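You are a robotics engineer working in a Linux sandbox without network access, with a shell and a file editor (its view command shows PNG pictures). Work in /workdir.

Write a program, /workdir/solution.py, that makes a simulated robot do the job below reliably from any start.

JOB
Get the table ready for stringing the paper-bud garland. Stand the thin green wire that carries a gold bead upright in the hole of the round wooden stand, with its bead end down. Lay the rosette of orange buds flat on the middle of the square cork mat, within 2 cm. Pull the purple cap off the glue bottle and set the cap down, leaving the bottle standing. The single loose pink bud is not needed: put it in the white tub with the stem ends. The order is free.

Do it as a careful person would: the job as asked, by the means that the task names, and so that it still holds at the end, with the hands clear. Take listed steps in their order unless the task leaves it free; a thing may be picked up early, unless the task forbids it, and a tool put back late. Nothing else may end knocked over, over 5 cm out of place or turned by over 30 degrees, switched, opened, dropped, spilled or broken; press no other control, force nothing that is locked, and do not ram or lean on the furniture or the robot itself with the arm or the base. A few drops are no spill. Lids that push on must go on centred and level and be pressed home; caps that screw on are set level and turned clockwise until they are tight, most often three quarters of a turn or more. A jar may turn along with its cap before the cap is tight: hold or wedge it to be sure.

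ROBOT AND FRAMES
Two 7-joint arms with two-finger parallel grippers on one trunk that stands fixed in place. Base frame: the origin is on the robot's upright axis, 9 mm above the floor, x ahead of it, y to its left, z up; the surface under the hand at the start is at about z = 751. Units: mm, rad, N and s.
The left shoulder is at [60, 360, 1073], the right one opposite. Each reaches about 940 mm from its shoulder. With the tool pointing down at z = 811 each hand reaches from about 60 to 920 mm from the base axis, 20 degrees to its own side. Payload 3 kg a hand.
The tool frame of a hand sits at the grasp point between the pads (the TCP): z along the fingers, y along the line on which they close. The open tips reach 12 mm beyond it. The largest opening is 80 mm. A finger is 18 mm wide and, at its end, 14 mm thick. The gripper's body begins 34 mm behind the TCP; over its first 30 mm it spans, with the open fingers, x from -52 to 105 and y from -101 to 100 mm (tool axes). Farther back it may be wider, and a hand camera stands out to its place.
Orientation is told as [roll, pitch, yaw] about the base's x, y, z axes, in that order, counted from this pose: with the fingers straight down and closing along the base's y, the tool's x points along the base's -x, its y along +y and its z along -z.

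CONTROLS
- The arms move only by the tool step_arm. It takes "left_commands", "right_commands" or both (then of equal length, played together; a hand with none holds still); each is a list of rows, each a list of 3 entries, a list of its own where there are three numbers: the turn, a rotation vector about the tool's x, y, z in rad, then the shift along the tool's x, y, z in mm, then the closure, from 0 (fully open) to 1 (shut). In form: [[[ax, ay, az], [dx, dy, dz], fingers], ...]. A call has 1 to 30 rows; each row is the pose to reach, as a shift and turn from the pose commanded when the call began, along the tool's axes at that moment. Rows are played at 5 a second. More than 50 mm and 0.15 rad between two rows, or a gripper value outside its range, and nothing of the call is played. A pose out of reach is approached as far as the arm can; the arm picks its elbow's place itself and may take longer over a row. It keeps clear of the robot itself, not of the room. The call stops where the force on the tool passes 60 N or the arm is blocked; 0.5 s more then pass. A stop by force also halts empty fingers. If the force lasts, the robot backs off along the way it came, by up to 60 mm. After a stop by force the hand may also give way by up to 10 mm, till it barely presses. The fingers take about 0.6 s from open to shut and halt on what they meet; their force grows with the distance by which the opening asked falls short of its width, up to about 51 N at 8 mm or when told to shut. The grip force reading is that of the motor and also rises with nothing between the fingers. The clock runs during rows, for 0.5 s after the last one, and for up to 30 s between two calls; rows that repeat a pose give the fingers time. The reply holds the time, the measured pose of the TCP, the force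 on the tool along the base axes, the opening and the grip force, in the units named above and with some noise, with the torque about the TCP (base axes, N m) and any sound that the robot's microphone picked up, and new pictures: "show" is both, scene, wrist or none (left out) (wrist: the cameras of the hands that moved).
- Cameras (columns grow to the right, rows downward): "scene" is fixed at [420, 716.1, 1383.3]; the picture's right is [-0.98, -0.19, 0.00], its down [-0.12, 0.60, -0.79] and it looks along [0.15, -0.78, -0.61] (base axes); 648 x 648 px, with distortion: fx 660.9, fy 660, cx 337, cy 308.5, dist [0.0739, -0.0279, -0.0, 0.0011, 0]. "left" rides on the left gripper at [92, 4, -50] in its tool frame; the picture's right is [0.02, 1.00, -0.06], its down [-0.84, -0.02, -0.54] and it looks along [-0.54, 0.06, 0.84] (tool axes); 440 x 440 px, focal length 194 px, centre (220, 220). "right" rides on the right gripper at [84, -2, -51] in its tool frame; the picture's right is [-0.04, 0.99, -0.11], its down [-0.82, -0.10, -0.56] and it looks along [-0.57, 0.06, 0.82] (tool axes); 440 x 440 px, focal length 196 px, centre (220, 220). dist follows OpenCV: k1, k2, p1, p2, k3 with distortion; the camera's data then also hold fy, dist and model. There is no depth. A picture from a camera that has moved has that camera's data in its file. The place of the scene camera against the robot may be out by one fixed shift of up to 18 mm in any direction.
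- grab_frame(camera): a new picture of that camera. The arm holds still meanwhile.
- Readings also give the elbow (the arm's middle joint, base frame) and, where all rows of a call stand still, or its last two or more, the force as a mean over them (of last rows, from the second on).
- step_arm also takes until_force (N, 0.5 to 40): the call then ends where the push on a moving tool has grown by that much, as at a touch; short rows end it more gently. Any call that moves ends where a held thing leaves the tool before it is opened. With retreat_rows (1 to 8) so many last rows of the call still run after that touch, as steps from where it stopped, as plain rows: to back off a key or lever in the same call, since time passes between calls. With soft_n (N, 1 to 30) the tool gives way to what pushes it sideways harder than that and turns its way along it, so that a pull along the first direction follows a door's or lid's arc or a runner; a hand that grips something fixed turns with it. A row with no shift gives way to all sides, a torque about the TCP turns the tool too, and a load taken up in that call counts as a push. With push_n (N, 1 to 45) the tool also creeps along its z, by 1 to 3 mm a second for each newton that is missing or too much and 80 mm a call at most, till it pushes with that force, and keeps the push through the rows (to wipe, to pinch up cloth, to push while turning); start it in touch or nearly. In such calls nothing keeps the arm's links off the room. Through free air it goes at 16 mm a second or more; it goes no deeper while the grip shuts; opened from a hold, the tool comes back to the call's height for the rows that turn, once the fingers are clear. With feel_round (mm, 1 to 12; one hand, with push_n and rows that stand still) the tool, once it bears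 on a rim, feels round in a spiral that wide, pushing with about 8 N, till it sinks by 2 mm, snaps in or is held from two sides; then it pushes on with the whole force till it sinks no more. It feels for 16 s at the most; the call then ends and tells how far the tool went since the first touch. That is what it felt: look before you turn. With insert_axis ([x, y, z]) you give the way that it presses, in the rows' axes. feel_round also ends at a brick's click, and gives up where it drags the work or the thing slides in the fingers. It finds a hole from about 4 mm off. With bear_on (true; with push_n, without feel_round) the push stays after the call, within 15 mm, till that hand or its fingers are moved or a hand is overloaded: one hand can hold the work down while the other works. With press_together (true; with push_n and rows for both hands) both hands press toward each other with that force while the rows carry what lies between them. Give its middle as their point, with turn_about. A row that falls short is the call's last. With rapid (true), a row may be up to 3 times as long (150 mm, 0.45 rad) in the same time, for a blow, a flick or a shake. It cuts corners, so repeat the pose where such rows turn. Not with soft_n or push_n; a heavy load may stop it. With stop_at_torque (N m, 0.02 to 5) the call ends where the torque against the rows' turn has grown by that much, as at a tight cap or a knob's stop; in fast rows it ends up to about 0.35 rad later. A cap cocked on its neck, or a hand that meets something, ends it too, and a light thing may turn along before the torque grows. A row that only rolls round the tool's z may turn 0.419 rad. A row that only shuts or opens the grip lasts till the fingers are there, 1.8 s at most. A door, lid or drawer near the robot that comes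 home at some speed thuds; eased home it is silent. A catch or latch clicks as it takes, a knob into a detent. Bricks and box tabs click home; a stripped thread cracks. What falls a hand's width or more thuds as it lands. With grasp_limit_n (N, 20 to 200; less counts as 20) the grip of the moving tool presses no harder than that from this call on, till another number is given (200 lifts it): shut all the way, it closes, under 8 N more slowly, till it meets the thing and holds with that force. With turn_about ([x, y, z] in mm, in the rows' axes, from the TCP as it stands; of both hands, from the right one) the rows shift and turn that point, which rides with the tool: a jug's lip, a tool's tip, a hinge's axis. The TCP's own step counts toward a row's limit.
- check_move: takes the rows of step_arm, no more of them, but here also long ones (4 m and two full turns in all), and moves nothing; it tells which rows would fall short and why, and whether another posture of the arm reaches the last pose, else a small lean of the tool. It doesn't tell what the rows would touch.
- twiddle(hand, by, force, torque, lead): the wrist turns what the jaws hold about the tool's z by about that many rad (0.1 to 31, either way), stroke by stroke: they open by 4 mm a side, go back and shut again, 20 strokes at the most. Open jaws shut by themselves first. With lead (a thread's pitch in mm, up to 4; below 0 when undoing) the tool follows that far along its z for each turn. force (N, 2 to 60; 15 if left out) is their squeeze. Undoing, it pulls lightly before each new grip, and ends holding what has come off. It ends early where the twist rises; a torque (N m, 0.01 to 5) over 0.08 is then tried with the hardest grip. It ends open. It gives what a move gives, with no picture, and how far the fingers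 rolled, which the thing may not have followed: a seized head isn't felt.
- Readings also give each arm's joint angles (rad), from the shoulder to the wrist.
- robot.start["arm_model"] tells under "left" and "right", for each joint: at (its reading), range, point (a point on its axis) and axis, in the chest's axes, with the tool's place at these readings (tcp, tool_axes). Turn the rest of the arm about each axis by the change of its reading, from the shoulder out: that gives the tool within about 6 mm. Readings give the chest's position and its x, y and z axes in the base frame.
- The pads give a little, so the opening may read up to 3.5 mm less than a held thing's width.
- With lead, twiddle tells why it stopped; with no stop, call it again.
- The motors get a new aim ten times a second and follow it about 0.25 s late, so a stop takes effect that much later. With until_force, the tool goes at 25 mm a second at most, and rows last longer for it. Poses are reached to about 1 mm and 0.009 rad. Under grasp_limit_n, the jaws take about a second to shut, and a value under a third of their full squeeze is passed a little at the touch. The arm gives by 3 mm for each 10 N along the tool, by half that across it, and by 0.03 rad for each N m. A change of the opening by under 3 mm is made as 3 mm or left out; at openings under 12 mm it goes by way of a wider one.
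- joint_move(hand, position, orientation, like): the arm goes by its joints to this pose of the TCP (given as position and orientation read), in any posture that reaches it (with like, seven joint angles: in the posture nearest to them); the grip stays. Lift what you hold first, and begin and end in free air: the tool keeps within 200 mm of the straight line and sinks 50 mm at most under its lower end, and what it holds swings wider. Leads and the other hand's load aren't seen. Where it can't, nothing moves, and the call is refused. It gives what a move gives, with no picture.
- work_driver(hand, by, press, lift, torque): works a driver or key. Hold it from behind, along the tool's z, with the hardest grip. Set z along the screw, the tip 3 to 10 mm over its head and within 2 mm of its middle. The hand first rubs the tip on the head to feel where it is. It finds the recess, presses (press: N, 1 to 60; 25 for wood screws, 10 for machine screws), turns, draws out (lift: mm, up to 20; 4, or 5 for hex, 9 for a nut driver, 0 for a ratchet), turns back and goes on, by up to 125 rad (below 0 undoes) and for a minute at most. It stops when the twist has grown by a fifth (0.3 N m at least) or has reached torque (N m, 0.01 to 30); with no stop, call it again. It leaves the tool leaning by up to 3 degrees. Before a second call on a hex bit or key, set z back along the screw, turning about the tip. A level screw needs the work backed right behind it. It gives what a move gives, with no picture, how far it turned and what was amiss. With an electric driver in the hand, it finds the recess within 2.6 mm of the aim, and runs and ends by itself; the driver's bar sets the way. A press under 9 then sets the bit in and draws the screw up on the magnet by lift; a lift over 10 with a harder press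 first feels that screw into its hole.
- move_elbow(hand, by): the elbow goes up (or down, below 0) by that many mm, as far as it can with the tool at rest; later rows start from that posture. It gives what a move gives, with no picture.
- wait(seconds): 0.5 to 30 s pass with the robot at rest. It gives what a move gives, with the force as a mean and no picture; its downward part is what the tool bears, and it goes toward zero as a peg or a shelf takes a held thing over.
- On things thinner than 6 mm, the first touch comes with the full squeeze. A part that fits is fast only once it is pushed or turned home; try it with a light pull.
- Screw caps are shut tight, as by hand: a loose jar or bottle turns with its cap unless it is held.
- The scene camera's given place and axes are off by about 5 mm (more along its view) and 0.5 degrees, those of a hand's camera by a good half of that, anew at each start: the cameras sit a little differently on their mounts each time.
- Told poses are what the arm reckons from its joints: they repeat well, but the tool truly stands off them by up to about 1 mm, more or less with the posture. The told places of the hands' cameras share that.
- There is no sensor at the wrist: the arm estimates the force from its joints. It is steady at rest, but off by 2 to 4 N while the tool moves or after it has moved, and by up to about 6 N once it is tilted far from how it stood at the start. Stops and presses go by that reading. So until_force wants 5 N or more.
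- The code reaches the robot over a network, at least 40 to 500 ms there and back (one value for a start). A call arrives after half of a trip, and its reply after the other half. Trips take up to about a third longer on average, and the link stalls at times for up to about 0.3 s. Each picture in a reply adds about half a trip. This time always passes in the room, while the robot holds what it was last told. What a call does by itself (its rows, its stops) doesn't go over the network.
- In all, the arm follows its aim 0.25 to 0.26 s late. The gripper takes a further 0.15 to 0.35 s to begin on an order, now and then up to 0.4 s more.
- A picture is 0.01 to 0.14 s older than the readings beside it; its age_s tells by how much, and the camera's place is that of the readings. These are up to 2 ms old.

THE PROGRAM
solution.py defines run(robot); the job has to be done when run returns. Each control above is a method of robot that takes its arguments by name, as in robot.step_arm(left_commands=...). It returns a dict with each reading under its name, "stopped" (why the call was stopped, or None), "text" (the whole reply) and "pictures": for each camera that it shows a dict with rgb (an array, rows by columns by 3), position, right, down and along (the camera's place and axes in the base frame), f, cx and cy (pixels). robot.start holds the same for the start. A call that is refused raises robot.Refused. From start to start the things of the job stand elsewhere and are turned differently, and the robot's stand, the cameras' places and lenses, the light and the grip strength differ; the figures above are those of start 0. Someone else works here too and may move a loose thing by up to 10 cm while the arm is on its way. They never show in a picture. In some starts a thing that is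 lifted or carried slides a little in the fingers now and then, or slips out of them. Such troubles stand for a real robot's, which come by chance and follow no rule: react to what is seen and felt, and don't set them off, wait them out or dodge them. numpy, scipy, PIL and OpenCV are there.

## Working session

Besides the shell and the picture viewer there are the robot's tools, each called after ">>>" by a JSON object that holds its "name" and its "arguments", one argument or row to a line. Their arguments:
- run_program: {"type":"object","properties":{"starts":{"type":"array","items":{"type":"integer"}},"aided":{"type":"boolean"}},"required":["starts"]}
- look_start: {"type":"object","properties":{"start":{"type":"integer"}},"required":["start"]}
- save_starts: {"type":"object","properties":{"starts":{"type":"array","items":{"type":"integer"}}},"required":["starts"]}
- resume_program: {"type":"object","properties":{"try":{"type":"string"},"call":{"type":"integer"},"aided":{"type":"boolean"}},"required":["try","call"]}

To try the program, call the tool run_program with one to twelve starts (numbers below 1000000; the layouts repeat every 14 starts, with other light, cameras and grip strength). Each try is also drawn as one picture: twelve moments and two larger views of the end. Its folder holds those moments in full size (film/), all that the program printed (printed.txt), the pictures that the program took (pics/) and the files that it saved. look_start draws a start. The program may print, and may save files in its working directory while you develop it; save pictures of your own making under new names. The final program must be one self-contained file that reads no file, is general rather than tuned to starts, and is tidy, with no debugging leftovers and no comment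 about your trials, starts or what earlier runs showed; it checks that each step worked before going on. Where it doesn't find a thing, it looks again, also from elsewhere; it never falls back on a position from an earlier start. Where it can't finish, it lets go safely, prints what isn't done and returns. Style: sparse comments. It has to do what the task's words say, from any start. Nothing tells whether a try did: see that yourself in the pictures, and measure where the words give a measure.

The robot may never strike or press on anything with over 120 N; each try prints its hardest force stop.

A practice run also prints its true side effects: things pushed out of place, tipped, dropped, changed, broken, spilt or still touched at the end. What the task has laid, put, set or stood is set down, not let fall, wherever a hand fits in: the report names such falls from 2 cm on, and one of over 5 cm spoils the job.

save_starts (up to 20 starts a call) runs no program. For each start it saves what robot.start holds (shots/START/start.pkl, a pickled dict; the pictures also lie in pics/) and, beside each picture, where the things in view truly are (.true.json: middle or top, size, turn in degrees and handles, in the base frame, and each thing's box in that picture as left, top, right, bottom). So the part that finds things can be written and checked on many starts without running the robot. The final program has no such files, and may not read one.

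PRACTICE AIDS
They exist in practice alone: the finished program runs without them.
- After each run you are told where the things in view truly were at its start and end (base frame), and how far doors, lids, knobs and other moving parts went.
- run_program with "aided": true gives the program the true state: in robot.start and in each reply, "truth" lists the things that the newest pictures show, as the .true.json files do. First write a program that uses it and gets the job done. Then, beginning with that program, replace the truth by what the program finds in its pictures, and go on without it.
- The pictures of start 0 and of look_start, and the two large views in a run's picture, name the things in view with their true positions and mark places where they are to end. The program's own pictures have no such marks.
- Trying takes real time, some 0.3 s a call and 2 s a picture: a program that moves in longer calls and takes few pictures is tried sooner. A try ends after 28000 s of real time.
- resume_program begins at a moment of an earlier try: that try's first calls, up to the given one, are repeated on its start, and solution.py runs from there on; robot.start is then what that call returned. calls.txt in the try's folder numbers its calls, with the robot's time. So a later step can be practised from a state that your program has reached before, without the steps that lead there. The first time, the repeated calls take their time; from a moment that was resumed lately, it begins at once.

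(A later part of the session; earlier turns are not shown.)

```bash
cd /workdir && wc -l dev/src/*.py && cat dev/src/a_base.py dev/src/d_arm.py
```

```text
  133 dev/src/a_base.py
  119 dev/src/b_view.py
  265 dev/src/c_find.py
  255 dev/src/d_arm.py
  193 dev/src/e_plan.py
  122 dev/src/f_scene.py
  651 dev/src/g_job.py
 1738 total
"""Gets the table ready for stringing the paper-bud garland.

Units are mm, N and degrees (joint angles: rad); places are in the base frame unless said otherwise.
"""
from collections import Counter
from dataclasses import dataclass, field, replace
from itertools import product

import cv2
import numpy as np
from scipy import ndimage
from scipy.optimize import least_squares
from scipy.spatial import cKDTree
from scipy.spatial.transform import Rotation

UP = np.array([0., 0., 1.])
FINGERS_DOWN = np.diag([-1., 1., -1.])
ROUGH_TABLE_HEIGHT = 755.
MOUNT_SPREAD = np.array([3, 3, 3, .005, .005, .005])

# Nominal shapes; a profile lists (radius, height).
MAT_SIDE, MAT_TOP = 100, 6
STAND_RADIUS, STAND_TOP = 35, 28
TUB_SIZE, TUB_TOP, TUB_FLOOR = (102, 145), 32, 3
ROSETTE_RADIUS, ROSETTE_TOP = 26.5, 8
BUD_RADIUS = 3.5
WIRE_LENGTH, WIRE_WIDTH, WIRE_STUB, WIRE_SLOPE = 140, 1.33, 26, .046
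BEAD_RADIUS, BEAD_LENGTH = 6, 9
BOTTLE_RADIUS, BOTTLE_TOP = 19.5, 128
BODY_PROFILE = ((17, 0), (19.5, 4), (19.5, 72), (17, 81), (11, 88))
COLLAR_PROFILE = ((10.5, 89), (10.5, 99), (6.5, 103))
CAP_PROFILE = ((6, 104), (4.2, 128))
CAP_LENGTH, CAP_RADIUS = 24, 5.5


class Trouble(Exception):
    """A step did not work out."""


class Touch(Trouble):
    """A hand met something."""


class Slip(Trouble):
    """A held thing seems to have left the fingers."""


def norm(v):
    return np.linalg.norm(v, axis=-1)


def unit(v):
    return v / np.maximum(norm(v), 1e-9)[..., None]


def ramp(x, low, high):
    return np.clip((x - low) / (high - low), 0, 1)


def turn(axis, degrees):
    return Rotation.from_euler(axis, degrees, degrees=True).as_matrix()


def heading(degrees):
    a = np.radians(degrees)
    return np.stack([np.cos(a), np.sin(a)], -1)


def bearing(v):
    return np.degrees(np.arctan2(v[..., 1], v[..., 0]))


def at(xy, z):
    xy = np.asarray(xy, float)[..., :2]
    return np.concatenate([xy, np.broadcast_to(z, xy.shape[:-1])[..., None]], -1)


def circles(radii, count=32):
    return np.multiply.outer(np.atleast_1d(radii), heading(np.arange(count) * 360 / count))


def square(half, count):
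    return np.stack(np.meshgrid(*[np.linspace(-half, half, count)] * 2), -1).reshape(-1, 2)


def lathe(profile):
    return np.vstack([at(circles(radius)[0], height) for radius, height in profile])


def slab(size, height, corner=0.):
    corners = np.array([[1, 1], [1, -1], [-1, 1], [-1, -1]]) * (np.array(size) / 2 - corner)
    return at((corners[:, None] + circles(corner, 16)).reshape(-1, 2), height)


def disc(radius):
    size = 2 * int(round(radius)) + 1
    return cv2.getStructuringElement(cv2.MORPH_ELLIPSE, (size, size))


def blobs(mask, least=1):
    """The (column, row) pixels of each connected patch."""
    count, labels, stats, _ = cv2.connectedComponentsWithStats(mask.astype(np.uint8))
    for k in range(1, count):
        x, y, w, h, area = stats[k]
        if area >= least:
            yield np.argwhere(labels[y:y + h, x:x + w] == k)[:, ::-1] + [x, y]


def sample(image, pixels):
    """Interpolated values at (column, row) places, zero outside the image."""
    pixels = np.asarray(pixels, np.float32)
    flat = pixels.reshape(-1, 2)
    padded = np.pad(flat, ((0, -len(flat) % 256), (0, 0))).reshape(-1, 256, 2)
    values = cv2.remap(image.astype(np.float32, copy=False), padded, None, cv2.INTER_LINEAR)
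    return values.reshape(-1, *image.shape[2:])[:len(flat)].reshape(*pixels.shape[:-1], *image.shape[2:])


class Grid:
    """Square cells over all the ground that the arms can get to."""

    def __init__(self, step):
        self.step, self.corner = step, np.array([60., -800.])
        self.xy = self.corner + step * np.stack(np.meshgrid(np.arange(1160 // step), np.arange(1700 // step)), -1)

    def cells(self, xy):
        return (xy[..., :2] - self.corner) / self.step

    def read(self, image, xy, *layer):
        cells = np.rint(self.cells(xy)).astype(int).clip(0, np.array(self.xy.shape[1::-1]) - 1)
        return image[(*layer, cells[..., 1], cells[..., 0])]


GRID = Grid(4)


# ---------------------------------------------------------------- the arms

@dataclass
class Pose:
    """One pose of a tool, or an array of them."""
    position: np.ndarray
    axes: np.ndarray

    def __getitem__(self, index):
        return Pose(self.position[index], self.axes[index])

    def moved(self, shift):
        return Pose(self.position + shift, self.axes)

    def raised(self, by):
        return self.moved(by * UP)

    def backed(self, by):
        return self.moved(-by * self.axes[..., 2])

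    def turned(self, rotation, about):
        return Pose(about + rotation @ (self.position - about), rotation @ self.axes)

    def place(self, points):
        return self.position[..., None, :] + points @ np.swapaxes(self.axes, -1, -2)

    def local(self, points):
        return (points - self.position) @ self.axes

    def rotation_to(self, other):
        """Rotation vectors in this pose's own axes."""
        return Rotation.from_matrix(np.swapaxes(self.axes, -1, -2) @ other.axes).as_rotvec()


def tool(position, yaw=0., lean=0., spin=0.):
    """The fingers point down, leaning toward the yaw; without spin the camera is on the lower side."""
    return Pose(np.array(position, float), turn('z', yaw) @ turn('y', -lean) @ FINGERS_DOWN @ turn('z', spin))


def stack(poses):
    poses = [stack(pose) if isinstance(pose, (list, tuple)) else pose for pose in poses]
    return Pose(np.array([pose.position for pose in poses]), np.array([pose.axes for pose in poses]))


def box(*spans):
    ticks = [np.linspace(low, high, int(np.ceil((high - low) / 23)) + 1) for low, high in spans]
    return np.stack(np.meshgrid(*ticks), -1).reshape(-1, 3)


def finger_points(opening):
    finger = box((-9, 9), (opening / 2, opening / 2 + 14), (-34, 12))
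    return np.vstack([finger, finger * [1, -1, 1]])


HAND_POINTS = np.vstack([box((-23, 23), (-101, 101), (-100, -36)), box((-32, 32), (-40, 40), (-105, -85)),
                         box((-52, -52), (-16, 16), (-74, -44)), box((62, 62), (-62, 62), (-145, -125)),
                         box((78, 98), (-18, 18), (-90, -47)), box((112, 112), (-18, 18), (-90, -58)),
                         box((45, 70), (-12, 12), (-115, -85))])
BALL = np.vstack([-UP, UP, *[at(circles(np.cos(a), 8)[0], np.sin(a)) for a in (-.8, 0, .8)]])
# Balls that make up the forearm: toward the elbow, to the inner side, radius.
FOREARM = np.array([[0, 78, 60], [0, 40, 60], [0, 0, 56], [70, 92, 40], [120, 85, 40], [180, 50, 54], [230, 0, 62]])
HOME_JOINTS = np.array([0, .3, 0, 2, 0, 1, 0])
SEEDS = np.array([[0, .5, 0, 2, roll, .8, spin] for roll in (-1.5, 0, 1.5) for spin in (-2.6, -.8, 1)])


class Chain:
    """The kinematics of one arm, for many postures at a time."""

    def __init__(self, model, chest):
        self.rest = np.array(model['at'])
        self.low, self.high = np.array(model['range']).T
        self.points = chest.place(np.array(model['point']))
        self.hinges = unit(np.array(model['axis']) @ chest.axes.T)
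        axes = Rotation.from_matrix(chest.axes @ np.array(model['tool_axes']).T).as_matrix()
        self.tool = Pose(chest.place(np.array([model['tcp']]))[0], axes)
        self.shoulder = self.points[0]

    def forward(self, joints):
        """The tool's poses, and a point and the direction of each joint's axis."""
        rotation, shift = np.tile(np.eye(3), (len(joints), 1, 1)), np.zeros((len(joints), 3))
        points, hinges = [], []
        for point, hinge, angle in zip(self.points, self.hinges, (joints - self.rest).T[..., None, None]):
            points.append(rotation @ point + shift)
            hinges.append(rotation @ hinge)
            cross = np.cross(np.eye(3), hinge)
            rotation = rotation @ (np.eye(3) + np.sin(angle) * cross + (1 - np.cos(angle)) * cross @ cross)
            shift = points[-1] - rotation @ point
        pose = Pose(rotation @ self.tool.position + shift, rotation @ self.tool.axes)
        return pose, np.stack(points, 1), np.stack(hinges, 1)

    def inverse(self, goal, joints, steps=50):
        """Damped least squares, elbow up and off the joint limits: the postures and whether they get there."""
        for left in range(steps, -1, -1):
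            pose, points, hinges = self.forward(joints)
            twist = Rotation.from_matrix(goal.axes @ np.swapaxes(pose.axes, 1, 2)).as_rotvec()
            error = np.c_[(goal.position - pose.position) / 300, twist]
            if not left:
                return joints, norm(error) < .004
            lever = np.concatenate([np.cross(hinges, pose.position[:, None] - points) / 300, hinges], 2)
            jacobian = np.swapaxes(lever, 1, 2)
            solver = lever @ np.linalg.inv(jacobian @ lever + (.02 if left > 15 else .002) * np.eye(6))
            pull = .6 * (np.maximum(self.low + .35 - joints, 0) - np.maximum(joints - self.high + .35, 0))
            pull[:, 2] -= .15 * joints[:, 2]
            pull *= left > 10
            step = (solver @ (error[..., None] - jacobian @ pull[..., None]))[..., 0] + pull
            step /= np.maximum(1, abs(step).max(1, keepdims=True) / .35)
            joints = np.clip(joints + step, self.low + .03, self.high - .03)

    def solve(self, goal, seed):
        joints, reached = self.inverse(stack([goal]), seed[None])
        if not reached[0]:
            raise Trouble('a pose is out of reach')
        return joints[0]

    def strain(self, joints):
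        """What speaks against a posture: joints near their limits, a stretched or swung-out elbow."""
        room = np.minimum(joints - self.low, self.high - joints)
        return 30 * (ramp(room, .45, .03) ** 2).sum(-1) + 8 * joints[..., 2] ** 2 + 10 * ramp(joints[..., 3], 1., .4)

    def link_points(self, joints):
        """Points on the wrist and on the forearm, with room for the arm's own choice of its elbow."""
        pose, points, hinges = self.forward(joints)
        along = hinges[:, 4] * np.sign(self.hinges[4] @ (self.points[3] - self.points[5]))
        inward = hinges[:, 5] * -np.sign(self.shoulder[1])
        forearm = points[:, 5, None] + FOREARM[:, :1] * along[:, None] + FOREARM[:, 1:2] * inward[:, None]
        knuckle = (forearm[:, :1] - pose.position[:, None]) @ pose.axes
        swung = np.concatenate([pose.place(knuckle @ turn('z', angle)) for angle in (-30, 30)], 1)
        balls = (pose.place(np.outer((-135, -180, -225, -250), UP))[:, :, None] + 52 * BALL,
                 forearm[:, :, None] + FOREARM[:, 2, None, None] * BALL, swung[:, :, None] + FOREARM[0, 2] * BALL)
        return np.concatenate(balls, 1).reshape(len(joints), -1, 3)


class Link:
    """The robot, with its latest readings."""

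    def __init__(self, robot):
        self.robot, self.readings = robot, robot.start

    def play(self, rows, **options):
        try:
            self.readings = self.robot.step_arm(**{arm.side + '_commands': r for arm, r in rows.items()}, **options)
        except self.robot.Refused as refusal:
            raise Trouble(f'a move was refused: {refusal}') from None
        return self.readings['stopped']


class Arm:
    def __init__(self, link, side):
        self.link, self.side = link, side
        self.outward = 1 if side == 'left' else -1
        chest = Pose(np.array(link.readings['chest position']), np.array(link.readings['chest axes']).T)
        self.chain = Chain(link.readings['arm_model'][side], chest)
        self.opening = 80.
        self.load = self.parked_neighbour = None
        self.missed = []

    def reading(self, name):
        return np.array(self.link.readings[f'{self.side}_{name}'], float)

    @property
    def pose(self):
        axes = Rotation.from_euler('xyz', self.reading('orientation')).as_matrix() @ FINGERS_DOWN
        return Pose(self.reading('position'), axes)

    @property
    def joints(self):
        return self.reading('joint angles')

    @property
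    def gap(self):
        return float(self.reading('finger_gap'))

    def outline(self):
        return np.vstack([self.pose.place(HAND_POINTS), self.chain.link_points(self.joints[None])[0]])

    def row(self, rotation=(0., 0., 0.), shift=(0., 0., 0.), opening=None):
        return [[*map(float, rotation)], [*map(float, shift)], 1 - (opening or self.opening) / 80]

    def line(self, goal, pace, count=1):
        rotation, shift = self.pose.rotation_to(goal), self.pose.local(goal.position)
        count = int(np.ceil(max(count, norm(shift) / pace, norm(rotation) / .13)))
        return [self.row(rotation * k / count, shift * k / count) for k in range(1, count + 1)]

    def play(self, rows, **options):
        stopped = self.link.play({self: rows}, **options)
        if stopped:
            kind = Touch if 'as much as was asked' in stopped else Slip if 'left the tool' in stopped else Trouble
            raise kind(f'the {self.side} hand {stopped.split(";")[0]}')

    def move(self, goal, pace=40, **options):
        """Goes straight to the pose."""
        while len(rows := self.line(goal, pace)) > 29:
            before = self.pose.position
            self.play(rows[:29], **options)
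            if norm(self.pose.position - before) < pace:
                self.miss(goal)
        self.play(rows + rows[-1:], **options)
        if norm(self.pose.position - goal.position) > 2.5:
            self.play(self.line(goal, pace)[:30], **options)
        if norm(self.pose.position - goal.position) > 6 or norm(self.pose.rotation_to(goal)) > .06:
            self.miss(goal)

    def miss(self, goal):
        self.missed.append(goal)
        raise Trouble(f'the {self.side} hand fell short of a pose')

    def settle(self, goal):
        """Goes to the pose as exactly as the arm can; it makes no move at all for a very small step."""
        self.move(goal.raised(2), 10)
        for height in (0, 2, 0):
            if norm((self.pose.position - goal.position)[:2]) > .4:
                self.move(goal.raised(height), 10)

    def follow(self, path, pace):
        """Plays a dense path of poses, thinned out to rows."""
        steps = np.maximum(norm(np.diff(path.position, axis=0)) / pace, norm(path[:-1].rotation_to(path[1:])) / .115)
        run = np.r_[0, np.cumsum(steps)]
        count = int(np.ceil(run[-1])) + 1
        marks = np.searchsorted(run, np.linspace(0, run[-1], count + 1)[1:] - 1e-6)
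        for part in np.array_split(marks, int(np.ceil(count / 20))):
            self.play([self.row(self.pose.rotation_to(path[k]), self.pose.local(path[k].position)) for k in part])
            if norm(self.pose.position - path[part[-1]].position) > 25:
                self.miss(path[-1])

    def nudge(self, shift, pace=10):
        """Shifts the tool and leaves its turn as it is."""
        count = max(1, int(np.ceil(norm(shift) / pace)))
        rows = [self.row(shift=shift @ self.pose.axes * k / count) for k in range(1, count + 1)]
        self.play(rows + rows[-1:])

    def feel(self, shift, force=5, pace=1):
        """Shifts the tool slowly; tells whether it met something."""
        count = min(30, int(np.ceil(norm(shift) / pace)))
        rows = [self.row(shift=shift @ self.pose.axes * k / count) for k in range(1, count + 1)]
        try:
            self.play(rows, until_force=force)
        except Touch:
            return True
        return False

    def open(self, opening=80., gently=False):
        self.opening, self.load = opening, None
        self.play([self.row(opening=min(self.gap + 6, opening))] * 3 * gently + [self.row()] * 2)

    def shut(self, force, opening=0.):
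        self.opening = opening
        self.play([self.row()] * 4, grasp_limit_n=force)
        return self.gap

    def pinch(self, opening):
        """Closes to a set opening on a soft thing, whose giving way may be taken for a slip."""
        self.opening = opening
        self.link.play({self: [self.row()] * 4})
```

```bash
cd /workdir && cat dev/src/e_plan.py
```

```text
# ---------------------------------------------------------------- what is in the way

LEVELS = np.array([0, 7, 14, 24, 36, 70, 110, 160, 220, 290])
SCRAP_HEIGHT, CLUTTER_HEIGHT, TALL = 4, 27, 36
SLIM = ('bud', 'wire', 'cap')


def footprint(thing, margin):
    points = KINDS[thing.kind].outline @ turn('z', thing.yaw)[:2, :2].T + thing.xy
    points = (points[:, None] + circles(margin, 12)).reshape(-1, 2)
    return cv2.convexHull(np.rint(GRID.cells(points)).astype(np.int32))


class Ground:
    """The clutter besides the known things. Where a picture shows the cloth, the air in front of it is empty."""

    def __init__(self, views, table, things):
        self.empty = np.array([np.max([view.read(view.blue, at(GRID.xy, table + level)) for view in views], 0) > .5
                               for level in LEVELS])
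        cloth = max(blobs(cv2.erode(self.empty[0].astype(np.uint8), disc(1))), key=len, default=None)
        if cloth is None:
            raise Trouble('the table is not to be seen')
        top = cv2.fillConvexPoly(np.zeros(GRID.xy.shape[:2], np.uint8), cv2.convexHull(cloth.astype(np.int32)), 1)
        self.inset = cv2.distanceTransform(top, cv2.DIST_L2, 5) * GRID.step
        patches = ndimage.label(~self.empty[0])[0]
        self.empty |= np.isin(patches, patches[top == 0]) & (self.inset < 45) & (norm(GRID.xy) < 600)
        heights = np.where(self.empty.any(0), LEVELS[self.empty.argmax(0)], CLUTTER_HEIGHT)
        self.heights = heights.clip(0, CLUTTER_HEIGHT).astype(np.uint8)
        for thing in things:
            if thing.kind not in SLIM:
                cv2.fillConvexPoly(self.heights, footprint(thing, 14), 0)
        bulky = cv2.morphologyEx(self.heights, cv2.MORPH_OPEN, disc(5))
        for thing in things:
            cv2.fillConvexPoly(self.heights, footprint(thing, 14), 0)
        self.heights = np.maximum(self.heights, bulky)
        half_width = cv2.distanceTransform(np.sign(self.heights), cv2.DIST_L2, 5) * GRID.step
        for columns, rows in map(np.transpose, blobs(self.heights > 0)):
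            points = at(GRID.xy[rows, columns], table)
            pale = sum(view.read(view.pale - .75 * view.solid, points).sum() for view in views) > 0
            if np.median(self.heights[rows, columns]) <= 14 or pale and half_width[rows, columns].max() < 19:
                self.heights[rows, columns] = SCRAP_HEIGHT


class Obstacles:
    """A height map of the clutter and of some of the known things."""

    def __init__(self, ground, table, things):
        self.table, self.empty = table, ground.empty
        heights = ground.heights.copy()
        for thing in sorted(things, key=lambda thing: KINDS[thing.kind].height):
            kind = KINDS[thing.kind]
            cv2.fillConvexPoly(heights, footprint(thing, kind.margin), int(kind.height + thing.base))
        self.room = cv2.distanceTransform((heights == 0).astype(np.uint8), cv2.DIST_L2, 5) * GRID.step
        self.room = np.minimum(self.room, ground.inset - 30)
        self.near = cv2.dilate(heights, disc(2)).astype(float)
        self.wide = cv2.dilate(heights, disc(7)).astype(float)

    def body_hazard(self, points):
        """A cost for each set of points; infinite where they would strike something."""
        z = points[..., 2] - self.table
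        level = np.searchsorted(LEVELS, z).clip(0, len(LEVELS) - 1)
        unseen = (z > TALL) & (z < LEVELS[-1]) & ~GRID.read(self.empty, points, level)
        cost = 60 * (z < GRID.read(self.wide, points) + 12).mean(-1) + 6 * unseen.mean(-1)
        return np.where((z < GRID.read(self.near, points) + 4).any(-1), np.inf, cost)

    def tip_hazard(self, points):
        """The same for fingers and what they hold, which may come down to the table and close to low things."""
        z = points[..., 2] - self.table
        near, wide = GRID.read(self.near, points), GRID.read(self.wide, points)
        scraping = (near > 0) & (z < near)
        cost = 10 * scraping.any(-1) + 100 * scraping.mean(-1) + 6 * ((wide > 0) & (z < wide)).mean(-1)
        return np.where((scraping & (near > TALL)).any(-1) | (z < -8).any(-1), np.inf, cost)

    def hand_hazard(self, poses, tips):
        return self.body_hazard(poses.place(HAND_POINTS)) + self.tip_hazard(poses.place(tips))

    def highest(self, start, end, radius):
        """The height of what lies along a straight way of that half width."""
        way = np.linspace(start, end, int(norm(end - start) / 6) + 2)
        return GRID.read(self.near, way[:, None, None] + circles((0, radius / 2, radius), 16)).max()


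@dataclass
class Leg:
    """One arm's part in each of a number of options: the poses to go through, first to last."""
    arm: Arm
    routes: list
    obstacles: Obstacles
    opening: float
    least_bend: float = .8

    def rate(self, poses):
        """The cost and the postures for each of these routes."""
        chain, (count, length) = self.arm.chain, poses.position.shape[:2]
        index = np.repeat(np.arange(count), len(SEEDS))
        joints, reached = chain.inverse(poses[index, -1], np.tile(SEEDS, (count, 1)))
        cost, postures = np.where(reached, 0., np.inf), np.repeat(joints[:, None], length, 1)
        for k in reversed(range(length)):
            live = np.flatnonzero(np.isfinite(cost))
            if not len(live):
                break
            later = postures[live, min(k + 1, length - 1)]
            joints, reached = chain.inverse(poses[index[live], k], later, 22)
            postures[live, k] = joints
            jump = abs(joints - later).max(1)
            reached &= joints[:, 3] > self.least_bend
            cost[live] += np.where(reached & (jump < 1.2), chain.strain(joints) / length + 8 * jump ** 2, np.inf)
            links = chain.link_points(joints)
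            cost[live] += self.obstacles.body_hazard(links)
            body = np.concatenate([links[:, ::5], poses[index[live], k].raised(40).place(HAND_POINTS[::3])], 1)
            room = self.arm.parked_neighbour.query(body, distance_upper_bound=120)[0].min(1)
            cost[live] += np.where(room > 35, 20 * ramp(room, 120, 35), np.inf)
        cost += .7 * abs(postures[:, 0] - self.arm.joints).sum(1)
        best = cost.reshape(count, -1).argmin(1) + np.arange(count) * len(SEEDS)
        return cost[best], postures[best]


@dataclass
class Plan:
    cost: float
    option: int
    legs: tuple
    starts: list

    @property
    def arm(self):
        return self.legs[0].arm

    @property
    def route(self):
        return self.legs[0].routes[self.option]


def choose(costs, *legs):
    """The cheapest option that all the arms can go through, or None."""
    costs = np.array(costs, float)
    if not len(costs):
        return None
    poses = [stack(leg.routes) for leg in legs]
    for leg, pose in zip(legs, poses):
        costs += leg.obstacles.hand_hazard(pose, finger_points(leg.opening)).sum(1)
        for missed in leg.arm.missed:
            alike = ramp((pose.axes * missed.axes).sum((2, 3)), 2, 3)
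            costs += 40 * (alike * ramp(norm(pose.position - missed.position), 100, 0)).max(1)
        for back, reach in ((0, 941), (207, 815)):
            costs[(norm(pose.backed(back).position - leg.arm.chain.shoulder) > reach).any(1)] = np.inf
    order = [k for k in np.argsort(costs) if np.isfinite(costs[k])][:240]
    best = None
    for first in range(0, len(order), 20):
        batch = order[first:first + 20]
        if best and best.cost < costs[batch[0]] + 12:
            break
        rated = [leg.rate(pose[batch]) for leg, pose in zip(legs, poses)]
        totals = costs[batch] + sum(cost for cost, _ in rated)
        k = totals.argmin()
        if totals[k] < (best.cost if best else np.inf):
            best = Plan(totals[k], batch[k], legs, [postures[k, 0] for _, postures in rated])
    return best


def cheapest(plans):
    return min(filter(None, plans), key=lambda plan: plan.cost, default=None)


def way_round(arm, goal, obstacles, tips, other, floor):
    """A clear path to the posture, as low as may be but not under the floor's height, or None.

    The tool turns as it would if the joints went straight to their goals, which keeps them off their limits.
    """
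    chain, neighbour = arm.chain, cKDTree(other.outline())
    direct = np.linspace(arm.joints, goal, 12)
    swept = chain.forward(direct)[0]
    ends = swept[[0, -1]]
    for places in (np.linspace(*ends.position, len(direct)), swept.position):
        raised = direct
        for height in obstacles.table + floor + np.array([0, 30, 60, 90, 120, 160, 220, 300]):
            higher, reached = chain.inverse(Pose(at(places, places[:, 2].clip(height)), swept.axes), raised, 10)
            raised = np.where(reached[:, None], higher, raised)
            stops = [direct[0], *raised, goal]
            joints = np.vstack([np.linspace(a, b, int(norm(a - b) / .007) + 2) for a, b in zip(stops, stops[1:])])
            path = chain.forward(joints)[0]
            checked = np.flatnonzero(norm(path.position[:, None] - ends.position).min(1) > 15)[::4]
            if not len(checked):
                return path
            body = np.concatenate([path[checked].place(HAND_POINTS), chain.link_points(joints[checked])], 1)
            ahead = path[checked].place(tips)
            if (np.isfinite(obstacles.body_hazard(body)).all() and (obstacles.tip_hazard(ahead) < 10).all()
                    and ahead[..., 2].min() > min(obstacles.table + 4, ends.place(tips)[..., 2].min())
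                    and neighbour.query(body[:, ::3], distance_upper_bound=20)[0].min() > 20):
                return path
    return None
```

```bash
cd /workdir && cat dev/src/f_scene.py
```

```text
# ---------------------------------------------------------------- keeping track of the table

# Where the left hand looks from: x, y, height over the table, yaw, lean. The right hand mirrors it.
NEAR, FAR = (520, 190, 270, 0, -20), (720, 170, 350, 0, -5)
OUTWARD, INWARD = (600, 210, 250, 70, -15), (600, 180, 250, -85, -10)
CLOSE_IN, OUTER, FAR_INWARD = (400, 170, 230, 0, -20), (560, 400, 260, 0, -10), (740, 170, 340, -50, -5)
PARKED = (400, 430, 320, 0, 0)


class Scene:
    """The height of the table and the places of the things, as the hands' cameras show them."""

    def __init__(self, link, arms):
        self.link, self.arms = link, arms
        self.table, self.felt = ROUGH_TABLE_HEIGHT, False
        self.mounts = {arm.side: np.zeros(6) for arm in arms}
        self.marks, self.things, self.ground = [], {}, None
        self.seen, self.placed = set(), set()
        self.sought = ['mat', 'tub', 'stand', 'bottle', 'rosette', 'bud', 'wire']

    def station(self, arm, x, y, height, yaw, lean):
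        return tool((x, y * arm.outward, self.table + height), yaw * arm.outward, lean)

    def look(self, arm):
        picture = self.link.robot.grab_frame(camera=arm.side)['pictures'][arm.side]
        return View(picture, arm.side, self.mounts[arm.side])

    def go_both(self, station):
        goals = {arm: self.station(arm, *station) for arm in self.arms}
        count = max(len(arm.line(goal, 45)) for arm, goal in goals.items())
        rows = {arm: arm.line(goal, 45, count) for arm, goal in goals.items()}
        stopped = self.link.play({arm: r + r[-1:] for arm, r in rows.items()})
        if stopped:
            raise Trouble(f'the hands {stopped}')

    def survey(self, stations):
        """Looks over the whole table with both hands and leaves them parked."""
        views = []
        for station in stations:
            self.go_both(station)
            views += [self.look(arm) for arm in self.arms]
        self.go_both(PARKED)
        if not self.marks:
            self.marks = [(s.kind, s.view, s.view.project(at(s.xy, self.table + KINDS[kind].middle)))
                          for kind in self.sought if KINDS[kind].middle
                          for s in self.sightings(kind, views) if s.score > .75]
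            self.calibrate()
            for view in views:
                view.remount(self.mounts[view.side])
        self.seen = {kind for kind in self.sought if self.locate(kind, views)}
        self.ground = Ground(views, self.table, [self.things[kind] for kind in self.seen])

    def calibrate(self):
        """Finds how the cameras sit on their brackets and the height of the table, from the things seen by both."""
        kinds = sorted({kind for kind, _, _ in self.marks})
        places = [np.median([view.on_plane(pixel, self.table + KINDS[k].middle)
                             for k, view, pixel in self.marks if k == kind], 0) for kind in kinds]

        def misfit(guess):
            mounts, table = dict(zip(self.mounts, guess[:12].reshape(2, 6) * MOUNT_SPREAD)), guess[12]
            places = dict(zip(kinds, guess[13:].reshape(-1, 2)))
            for view in {view for _, view, _ in self.marks}:
                view.remount(mounts[view.side])
            errors = [view.project(at(places[kind], table + KINDS[kind].middle)) - pixel
                      for kind, view, pixel in self.marks]
            return np.r_[np.ravel(errors) / .4, guess[:12], (table - self.table) / (.2 if self.felt else 30)]

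        best = least_squares(misfit, np.r_[np.zeros(12), self.table, np.ravel(places)], loss='soft_l1', f_scale=1.5).x
        self.mounts = dict(zip(self.mounts, best[:12].reshape(2, 6) * MOUNT_SPREAD))
        if not self.felt:
            self.table = best[12]

    def note_touch(self, height):
        if not self.felt or abs(height - self.table) < 3:
            first, self.table, self.felt = not self.felt, height, True
            if first:
                self.calibrate()

    def sightings(self, kind, views, within=np.inf):
        """The sightings, one from each picture, of the place that the pictures support best."""
        centre = self.things[kind].xy if kind in self.things else np.zeros(2)
        found = [replace(s, view=view) for view in views for s in KINDS[kind].finder(view, self.table, self.things)
                 if s.score > .3 and norm(s.xy - centre) < within]
        found.sort(key=lambda s: s.score)
        groups = [list({s.view: s for s in found if norm(s.xy - lead.xy) < 25 and s.lying == lead.lying}.values())
                  for lead in found if lead.score > .45]
        return max(groups, key=lambda group: sum(s.score ** 3 for s in group), default=[])

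    def is_at(self, kind, xy):
        return kind in self.things and norm(self.things[kind].xy - xy) < 25

    def locate(self, kind, views, within=np.inf):
        group = self.sightings(kind, views, within)
        strayed = group and kind in self.placed and not self.is_at(kind, group[0].xy)
        if not group or len(views) > 1 and sum(s.score for s in group) < (1.5 if strayed else .75):
            return None
        weights = [s.score ** 3 / s.view.pixel_size(at(s.xy, self.table)) ** 2 for s in group]
        best = group[np.argmax(weights)]
        self.things[kind] = replace(best, xy=np.average([s.xy for s in group], 0, weights))
        return self.things[kind]

    def check(self, kind, arm):
        """Finds the thing anew from where the hand is, and notices if the bottle has been moved."""
        view = self.look(arm)
        if kind != 'bottle' and 'bottle' in self.things:
            for bottle in self.sightings('bottle', [view], 150):
                if bottle.score > .6 and norm(bottle.xy - self.things['bottle'].xy) > 12:
                    self.things['bottle'] = bottle
        return self.locate(kind, [view], 150)

    def obstacles(self, *ignored):
        things = [thing for thing in self.things.values() if thing.kind not in ignored]
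        if 'wire' in self.placed:
            things.append(replace(self.things['stand'], kind='standing wire'))
        return Obstacles(self.ground, self.table, things)

    def free_spots(self, obstacles, radius, step=5):
        """Places on the cloth with that much room round them, and how much they have."""
        room = obstacles.room[::step, ::step]
        return GRID.xy[::step, ::step][room > radius], room[room > radius]
```

```bash
cd /workdir && sed -n 1,330p dev/src/g_job.py
```

```text
# ---------------------------------------------------------------- the job

HOVER, CARRY, FINGERTIP = 150, 62, 12
MOST_ROUNDS, MOST_TRIES = 24, 4
ASKEW = (0, -25, 25, 180, 155, 205)
GENTLE_GRIP, FIRM_GRIP, FULL_GRIP = 20, 30, 200
# The wire is held by its bead; in the tool's axes these are the bead's place and the way to the tip.
WIRE_LEAN, MOST_WIRE_TILT, THREAD_DEPTH, THREAD_REACH = 25, 10, 13, 944
PROBES = np.vstack([(0, 0), *circles(1.2, 6), *circles(2.4, 12)])
THREAD_LEAN = 90 + np.degrees(WIRE_SLOPE) - WIRE_LEAN
BEAD_SEAT, WIRE_WAY = np.array([3., 0., 8.3]), turn('y', -THREAD_LEAN)[:, 2]
WIRE_RUN = np.linspace(WIRE_STUB, WIRE_STUB - WIRE_LENGTH, 15)
# Taken with the opposite lean, its long end points ahead like a cane.
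CANE_LEAN, CANE_SEAT = 42, np.array([-4.5, 0., 8.])
CANE_POINTS = CANE_SEAT + np.outer(WIRE_RUN, turn('y', -WIRE_LEAN - CANE_LEAN) @ WIRE_WAY)
CANE_TOUCH = CANE_POINTS[-3:-1].mean(0)
STROKE, MOST_STROKES, STRETCHED = 32, 5, .55
COLLAR_HOLD, BODY_HOLD, CAP_HOLD, PULL, PULL_OPENING = 90, 62, 121.5, 32, 36
# A fallen cap is taken aslant, with its middle at this place in the tool, and stood up by leaning the other way.
CAP_SEAT, CAP_TAKING_LEAN, CAP_STANDING_LEAN = np.array([-.5, 0., 11.2]), 30, 52
SLANTS = {'wire': (BEAD_RADIUS, WIRE_LEAN, BEAD_SEAT), 'cane': (BEAD_RADIUS, -CANE_LEAN, CANE_SEAT),
          'cap': (CAP_RADIUS, CAP_TAKING_LEAN, CAP_SEAT)}


@dataclass
class Grasp:
    """How a thing is taken: the opening before, the gap that shows it is held, and its extent in the hand."""
    opening: float
    gaps: tuple
    points: np.ndarray


GRASPS = {
    'bud': Grasp(30, (1.5, 12), box((-28, 28), (-5, 5), (5, 12))),
    'rosette': Grasp(76, (36, 58), box((-27, 27), (-27, 27), (4, 12))),
    'cap': Grasp(27, (5, 27), box((-14, 14), (-7, 7), (0, 19))),
    'wire': Grasp(32, (8, 15), BEAD_SEAT + np.outer(WIRE_RUN, WIRE_WAY)),
    'bottle': Grasp(56, (16, 24), np.zeros((0, 3))),
}


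@dataclass
class Load:
    """What a hand holds, and where it can be set down if things go wrong."""
    kind: str
    points: np.ndarray
    refuge: Pose
    joints: np.ndarray


def tracked(pose, before, after):
    """The pose, shifted and turned as the thing's estimate was."""
    period = 360 if before.lying and after.lying else KINDS[before.kind].symmetry
    angle = (after.yaw - before.yaw + period / 2) % period - period / 2 if period else 0.
    return pose.turned(turn('z', angle), at(before.xy, 0.)).moved(at(after.xy - before.xy, after.base - before.base))


def seated(point, yaw, lean, seat):
    """The pose in which that place of the tool is at the point."""
    pose = tool(point, yaw, lean)
    return pose.moved(-pose.axes @ seat)


def upright(point, yaw):
    """The pose, leaning toward the yaw, in which the held wire stands with its tip on that point."""
    return seated(point + WIRE_STUB * UP, yaw + 180, -THREAD_LEAN, BEAD_SEAT)


class Job:
    def __init__(self, robot):
        self.link = Link(robot)
        self.arms = [Arm(self.link, side) for side in ('left', 'right')]
        self.scene = Scene(self.link, self.arms)
        self.things, self.placed = self.scene.things, self.scene.placed
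        self.failures = Counter()
        self.blocked_grasps = []
        self.bottle_home = self.stand_home = None
        self.cap_off = False

    @property
    def table(self):
        return self.scene.table

    def other(self, arm):
        return self.arms[1 - self.arms.index(arm)]

    # Getting about

    def travel(self, arm, joints, floor=HOVER + 20, ignored=()):
        tips = finger_points(arm.gap)
        if arm.load:
            tips = np.vstack([tips, arm.load.points])
        path = way_round(arm, joints, self.scene.obstacles(*ignored), tips, self.other(arm), floor)
        if path is None:
            raise Trouble(f'there is no clear way for the {arm.side} hand')
        arm.follow(path, 28 if arm.load else 42)

    def park(self, arm):
        goal = self.scene.station(arm, *PARKED)
        if norm(arm.pose.position - goal.position) > 40 or norm(arm.pose.rotation_to(goal)) > .2:
            arm.opening = 80.
            self.travel(arm, arm.chain.solve(goal, HOME_JOINTS), HOVER + 50)

    def survey(self, *stations):
        if self.scene.ground:
            for arm in self.arms:
                self.park(arm)
        self.scene.survey(stations or (NEAR, FAR))
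        for arm in self.arms:
            arm.parked_neighbour = cKDTree(self.other(arm).outline())

    def need(self, *kinds):
        for stations in ((OUTWARD, FAR, INWARD, NEAR), (CLOSE_IN, OUTER, FAR_INWARD, FAR, NEAR)):
            if not self.scene.seen.issuperset(kinds):
                self.survey(*stations)
        for kind in kinds:
            if kind not in self.scene.seen:
                raise Trouble(f'the {kind} is not to be seen')

    def confirm(self, kind, arm):
        """Looks at the thing from where the hand is, and if need be from higher up."""
        thing = self.scene.check(kind, arm)
        if not thing:
            arm.move(arm.pose.raised(max(self.table + HOVER + 50 - arm.pose.position[2], 10)))
            thing = self.scene.check(kind, arm)
        if not thing:
            self.scene.seen.discard(kind)
            raise Trouble(f'the {kind} is not where it was')
        return thing

    def approach(self, kind, make_plan, looks, floor=HOVER + 20):
        """Goes through the first poses of a plan, looking at the thing; plans anew if it has been moved.

        Returns the plan and its route, corrected by what was seen last.
        """
        for _ in range(4):
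            plan = make_plan()
            if not plan:
                raise Trouble(f'the {kind} is out of reach')
            arm, before, bottle = plan.arm, self.things[kind], self.things.get('bottle')
            if not self.other(arm).load:
                self.park(self.other(arm))
            if not arm.load:
                arm.opening = plan.legs[0].opening
            self.travel(arm, plan.starts[0], floor)
            route = plan.route
            for k in range(looks):
                arm.move(route[k])
                after = self.confirm(kind, arm)
                route = [tracked(pose, before, after) for pose in plan.route]
                if (norm(after.xy - before.xy) > 12 or norm(route[0].rotation_to(plan.route[0])) > .25
                        or kind != 'bottle' and self.things.get('bottle') is not bottle):
                    if k:
                        arm.move(plan.route[0])
                    break
            else:
                if norm(arm.pose.position - route[looks - 1].position) > 16:
                    arm.move(route[looks - 1])
                return plan, route
        raise Trouble(f'the {kind} does not stay put')

    def touch_down(self, arm, pose, above, below):
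        """Goes down to the pose by feel. Returns how far over it the hand met something, or None."""
        arm.move(pose.raised(above), 15)
        height = None
        while arm.feel(UP * (pose.position[2] - below - arm.pose.position[2])):
            earlier, height = height, arm.pose.position[2] - pose.position[2]
            if height < 2.5 or earlier is not None and earlier - height < 1.5:
                return height
        return None

    def withdraw(self, arm):
        arm.move(arm.pose.backed(45), 20)
        if arm.pose.position[2] < self.table + HOVER - 10:
            arm.move(arm.pose.raised(self.table + HOVER - arm.pose.position[2]))

    def set_down(self, arm, pose, play=(-6, 14)):
        """Lowers the load until it bears, lets go and withdraws."""
        kind = arm.load.kind
        height = self.touch_down(arm, pose, 20, 8)
        if height is None or not play[0] < height < play[1]:
            raise Trouble(f'the {kind} did not come down where it should')
        if kind in ('bud', 'rosette'):
            arm.nudge(1.3 * UP)
        arm.open(min(arm.gap + 18, 80), gently=True)
        self.withdraw(arm)

    # Taking small things from the table

    def taking_plan(self, arm, thing, costs, routes, ignored):
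        within = ['tub'] * (thing.base == TUB_FLOOR) + ['mat'] * (thing.base == MAT_TOP)
        grasps = stack(routes)[:, -1]
        for blocked in self.blocked_grasps:
            alike = abs(grasps.axes[..., 1] @ blocked.axes[:, 1]) > .95
            costs = costs + 40 * (alike & (norm(grasps.position - blocked.position) < 6))
        obstacles = self.scene.obstacles(thing.kind, *within, *ignored)
        return choose(costs, Leg(arm, routes, obstacles, GRASPS[thing.kind].opening))

    def grasp_plan(self, arm, kind, *ignored):
        """The fingers come straight down."""
        thing = self.things[kind]
        turns = range(0, 360, 45) if kind == 'rosette' or kind == 'cap' and not thing.lying else ASKEW
        options = list(product(turns, (0, -7, 7) if thing.lying else (0,)))
        poses = [tool(at(thing.xy + shift * heading(thing.yaw), self.table + thing.base + FINGERTIP), thing.yaw + angle)
                 for angle, shift in options]
        routes = [[pose.raised(by) for by in (HOVER - FINGERTIP, CARRY - FINGERTIP, 20, 0)] for pose in poses]
        costs = [8 * (angle % 45 > 0) + abs(shift) / 2 for angle, shift in options]
        return self.taking_plan(arm, thing, costs, routes, ignored)

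    def slant_plan(self, arm, kind, *ignored, hold=None):
        """The fingers lean along the lying thing."""
        thing = self.things[kind]
        height, lean, seat = SLANTS[hold or kind]
        point = at(thing.xy, self.table + thing.base)
        grasp = seated(point + height * UP, thing.yaw, lean, seat)
        route = [tool(point + HOVER * UP, thing.yaw), tool(point + CARRY * UP, thing.yaw), grasp.raised(20), grasp]
        return self.taking_plan(arm, thing, [0], [route], ignored)

    def pick(self, kind, arm, planner):
        _, route = self.approach(kind, lambda: planner(arm, kind), 3 if planner == self.grasp_plan else 2)
        slack = 3 if self.scene.felt else 9
        height = self.touch_down(arm, route[-1], slack + 6, slack + 2)
        if height is None or height > slack + 1.5:
            self.blocked_grasps.append(route[-1])
            raise Trouble(f'the fingers did not get down beside the {kind}')
        if kind != 'wire':
            arm.nudge(.7 * UP)
        if kind == 'rosette':
            arm.pinch(2 * ROSETTE_RADIUS - 4.5 - min(self.failures[kind], 2))
        else:
            arm.shut(GENTLE_GRIP, 5 if kind == 'wire' else 0)
        low, high = GRASPS[kind].gaps
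        if not low < arm.gap < high:
            raise Trouble(f'the fingers did not shut on the {kind}')
        if kind == 'wire':
            arm.shut(FULL_GRIP)
        thing = self.things.pop(kind)
        self.placed.discard(kind)
        arm.load = Load(kind, GRASPS[kind].points, arm.pose, arm.joints)
        arm.move(arm.pose.raised(self.table + CARRY - arm.pose.position[2]), 12)
        if not self.holds(arm):
            raise Slip(f'the {kind} did not come up with the fingers')
        if not thing.base:
            self.scene.note_touch(self.table + height)
        return thing

    def holds(self, arm):
        """Whether the load is still in the fingers; the gap can't tell that of the soft rosette."""
        kind, pose = arm.load.kind, arm.pose
        if kind == 'rosette':
            view = self.scene.look(arm)
            return view.read(view.green, pose.place(lathe(((9, 8), (12, 8), (15, 8))))).mean() > .1
        low, high = GRASPS[kind].gaps
        return low < arm.gap < high

    def able_arm(self, kind, *planners):
        """The arm that can best carry out all these plans for the thing; the bottle is moved if it is in the way."""
        def best(*ignored):
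            choices = ([planner(arm, kind, *ignored) for planner in planners] for arm in self.arms)
            return min(filter(all, choices), key=lambda plans: sum(plan.cost for plan in plans), default=None)

        found = best()
        if not found and 'bottle' in self.things and (unhindered := best('bottle')):
            self.move_bottle_aside(unhindered)
            found = best()
        if not found:
            raise Trouble(f'no hand can bring the {kind} to its place')
        return found[0].arm

    # The bud and the rosette

    def laying_plan(self, arm, target, *ignored):
        height = self.table + FINGERTIP + {'tub': TUB_FLOOR, 'mat': MAT_TOP}[target]
        thing = self.things[target]
        poses = [tool(at(thing.xy, height), thing.yaw + yaw) for yaw in range(0, 360, 30)]
        routes = [[pose.raised(self.table + CARRY - height), pose] for pose in poses]
        return choose([0] * len(routes), Leg(arm, routes, self.scene.obstacles(target, *ignored), 50))

    def transfer(self, kind, target):
        self.need(kind, target)
        arm = self.able_arm(kind, self.grasp_plan, lambda arm, *ignored: self.laying_plan(arm, target, *ignored))
        thing = self.pick(kind, arm, self.grasp_plan)
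        _, route = self.approach(target, lambda: self.laying_plan(arm, target), 1, CARRY)
        self.set_down(arm, route[-1])
        self.things[kind] = replace(thing, xy=self.things[target].xy)
        self.confirm(kind, arm)
        self.placed.add(kind)

    def bud_is_away(self):
        return 'bud' in self.placed and self.things['tub'].covers(self.things['bud'].xy, np.subtract(TUB_SIZE, 10))

    def rosette_is_laid(self):
        return 'rosette' in self.placed and norm(self.things['rosette'].xy - self.things['mat'].xy) < 11

    # Moving the bottle

    def bottle_spots(self, obstacles):
        """Free places for the bottle, with a cost for getting it there."""
        start = self.things['bottle'].xy
        spots, room = self.scene.free_spots(obstacles, BOTTLE_RADIUS + 22)
        near = norm(spots - start) < 480
        spots, room = spots[near], room[near]
        hurdles = np.array([obstacles.highest(start, spot, BOTTLE_RADIUS) for spot in spots])
        costs = norm(spots - start) / 12 + hurdles / 2 + 12 * ramp(room, 75, 40)
        return spots[hurdles <= TALL], costs[hurdles <= TALL]

    def carrying_plan(self, goal):
        start, obstacles = self.things['bottle'].xy, self.scene.obstacles('bottle')
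        lift, costs, routes = obstacles.highest(start, goal, BOTTLE_RADIUS) + 12, [], []
        for yaw, lean in product(range(-180, 180, 30), (0, 20)):
            pose = tool(at(start, 0.), yaw, lean)
            pose = pose.raised(self.table + COLLAR_HOLD - pose.place(finger_points(0))[:, 2].min())
            way = [pose.moved(at(share * (goal - start), lift)) for share in np.linspace(0, 1, 4)]
            routes.append([pose.raised(95), pose.raised(50), pose, *way, way[-1].raised(-lift)])
            costs.append(lean / 4)
        return cheapest(choose(costs, Leg(arm, routes, obstacles, GRASPS['bottle'].opening)) for arm in self.arms)

    def carry_bottle(self, goal):
        """Takes the bottle by its collar and carries it upright and unturned, just clear of what lies between."""
        plan, route = self.approach('bottle', lambda: self.carrying_plan(goal), 2, HOVER + 50)
        arm, pose, bottle = plan.arm, route[2], self.things['bottle']
        if self.bottle_home is None:
            self.bottle_home = bottle.xy
        arm.move(pose, 8, until_force=8)
        low, high = GRASPS['bottle'].gaps
        if arm.shut(FIRM_GRIP) > high:
            arm.open(GRASPS['bottle'].opening, gently=True)
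            pose = pose.raised(3.5)
```

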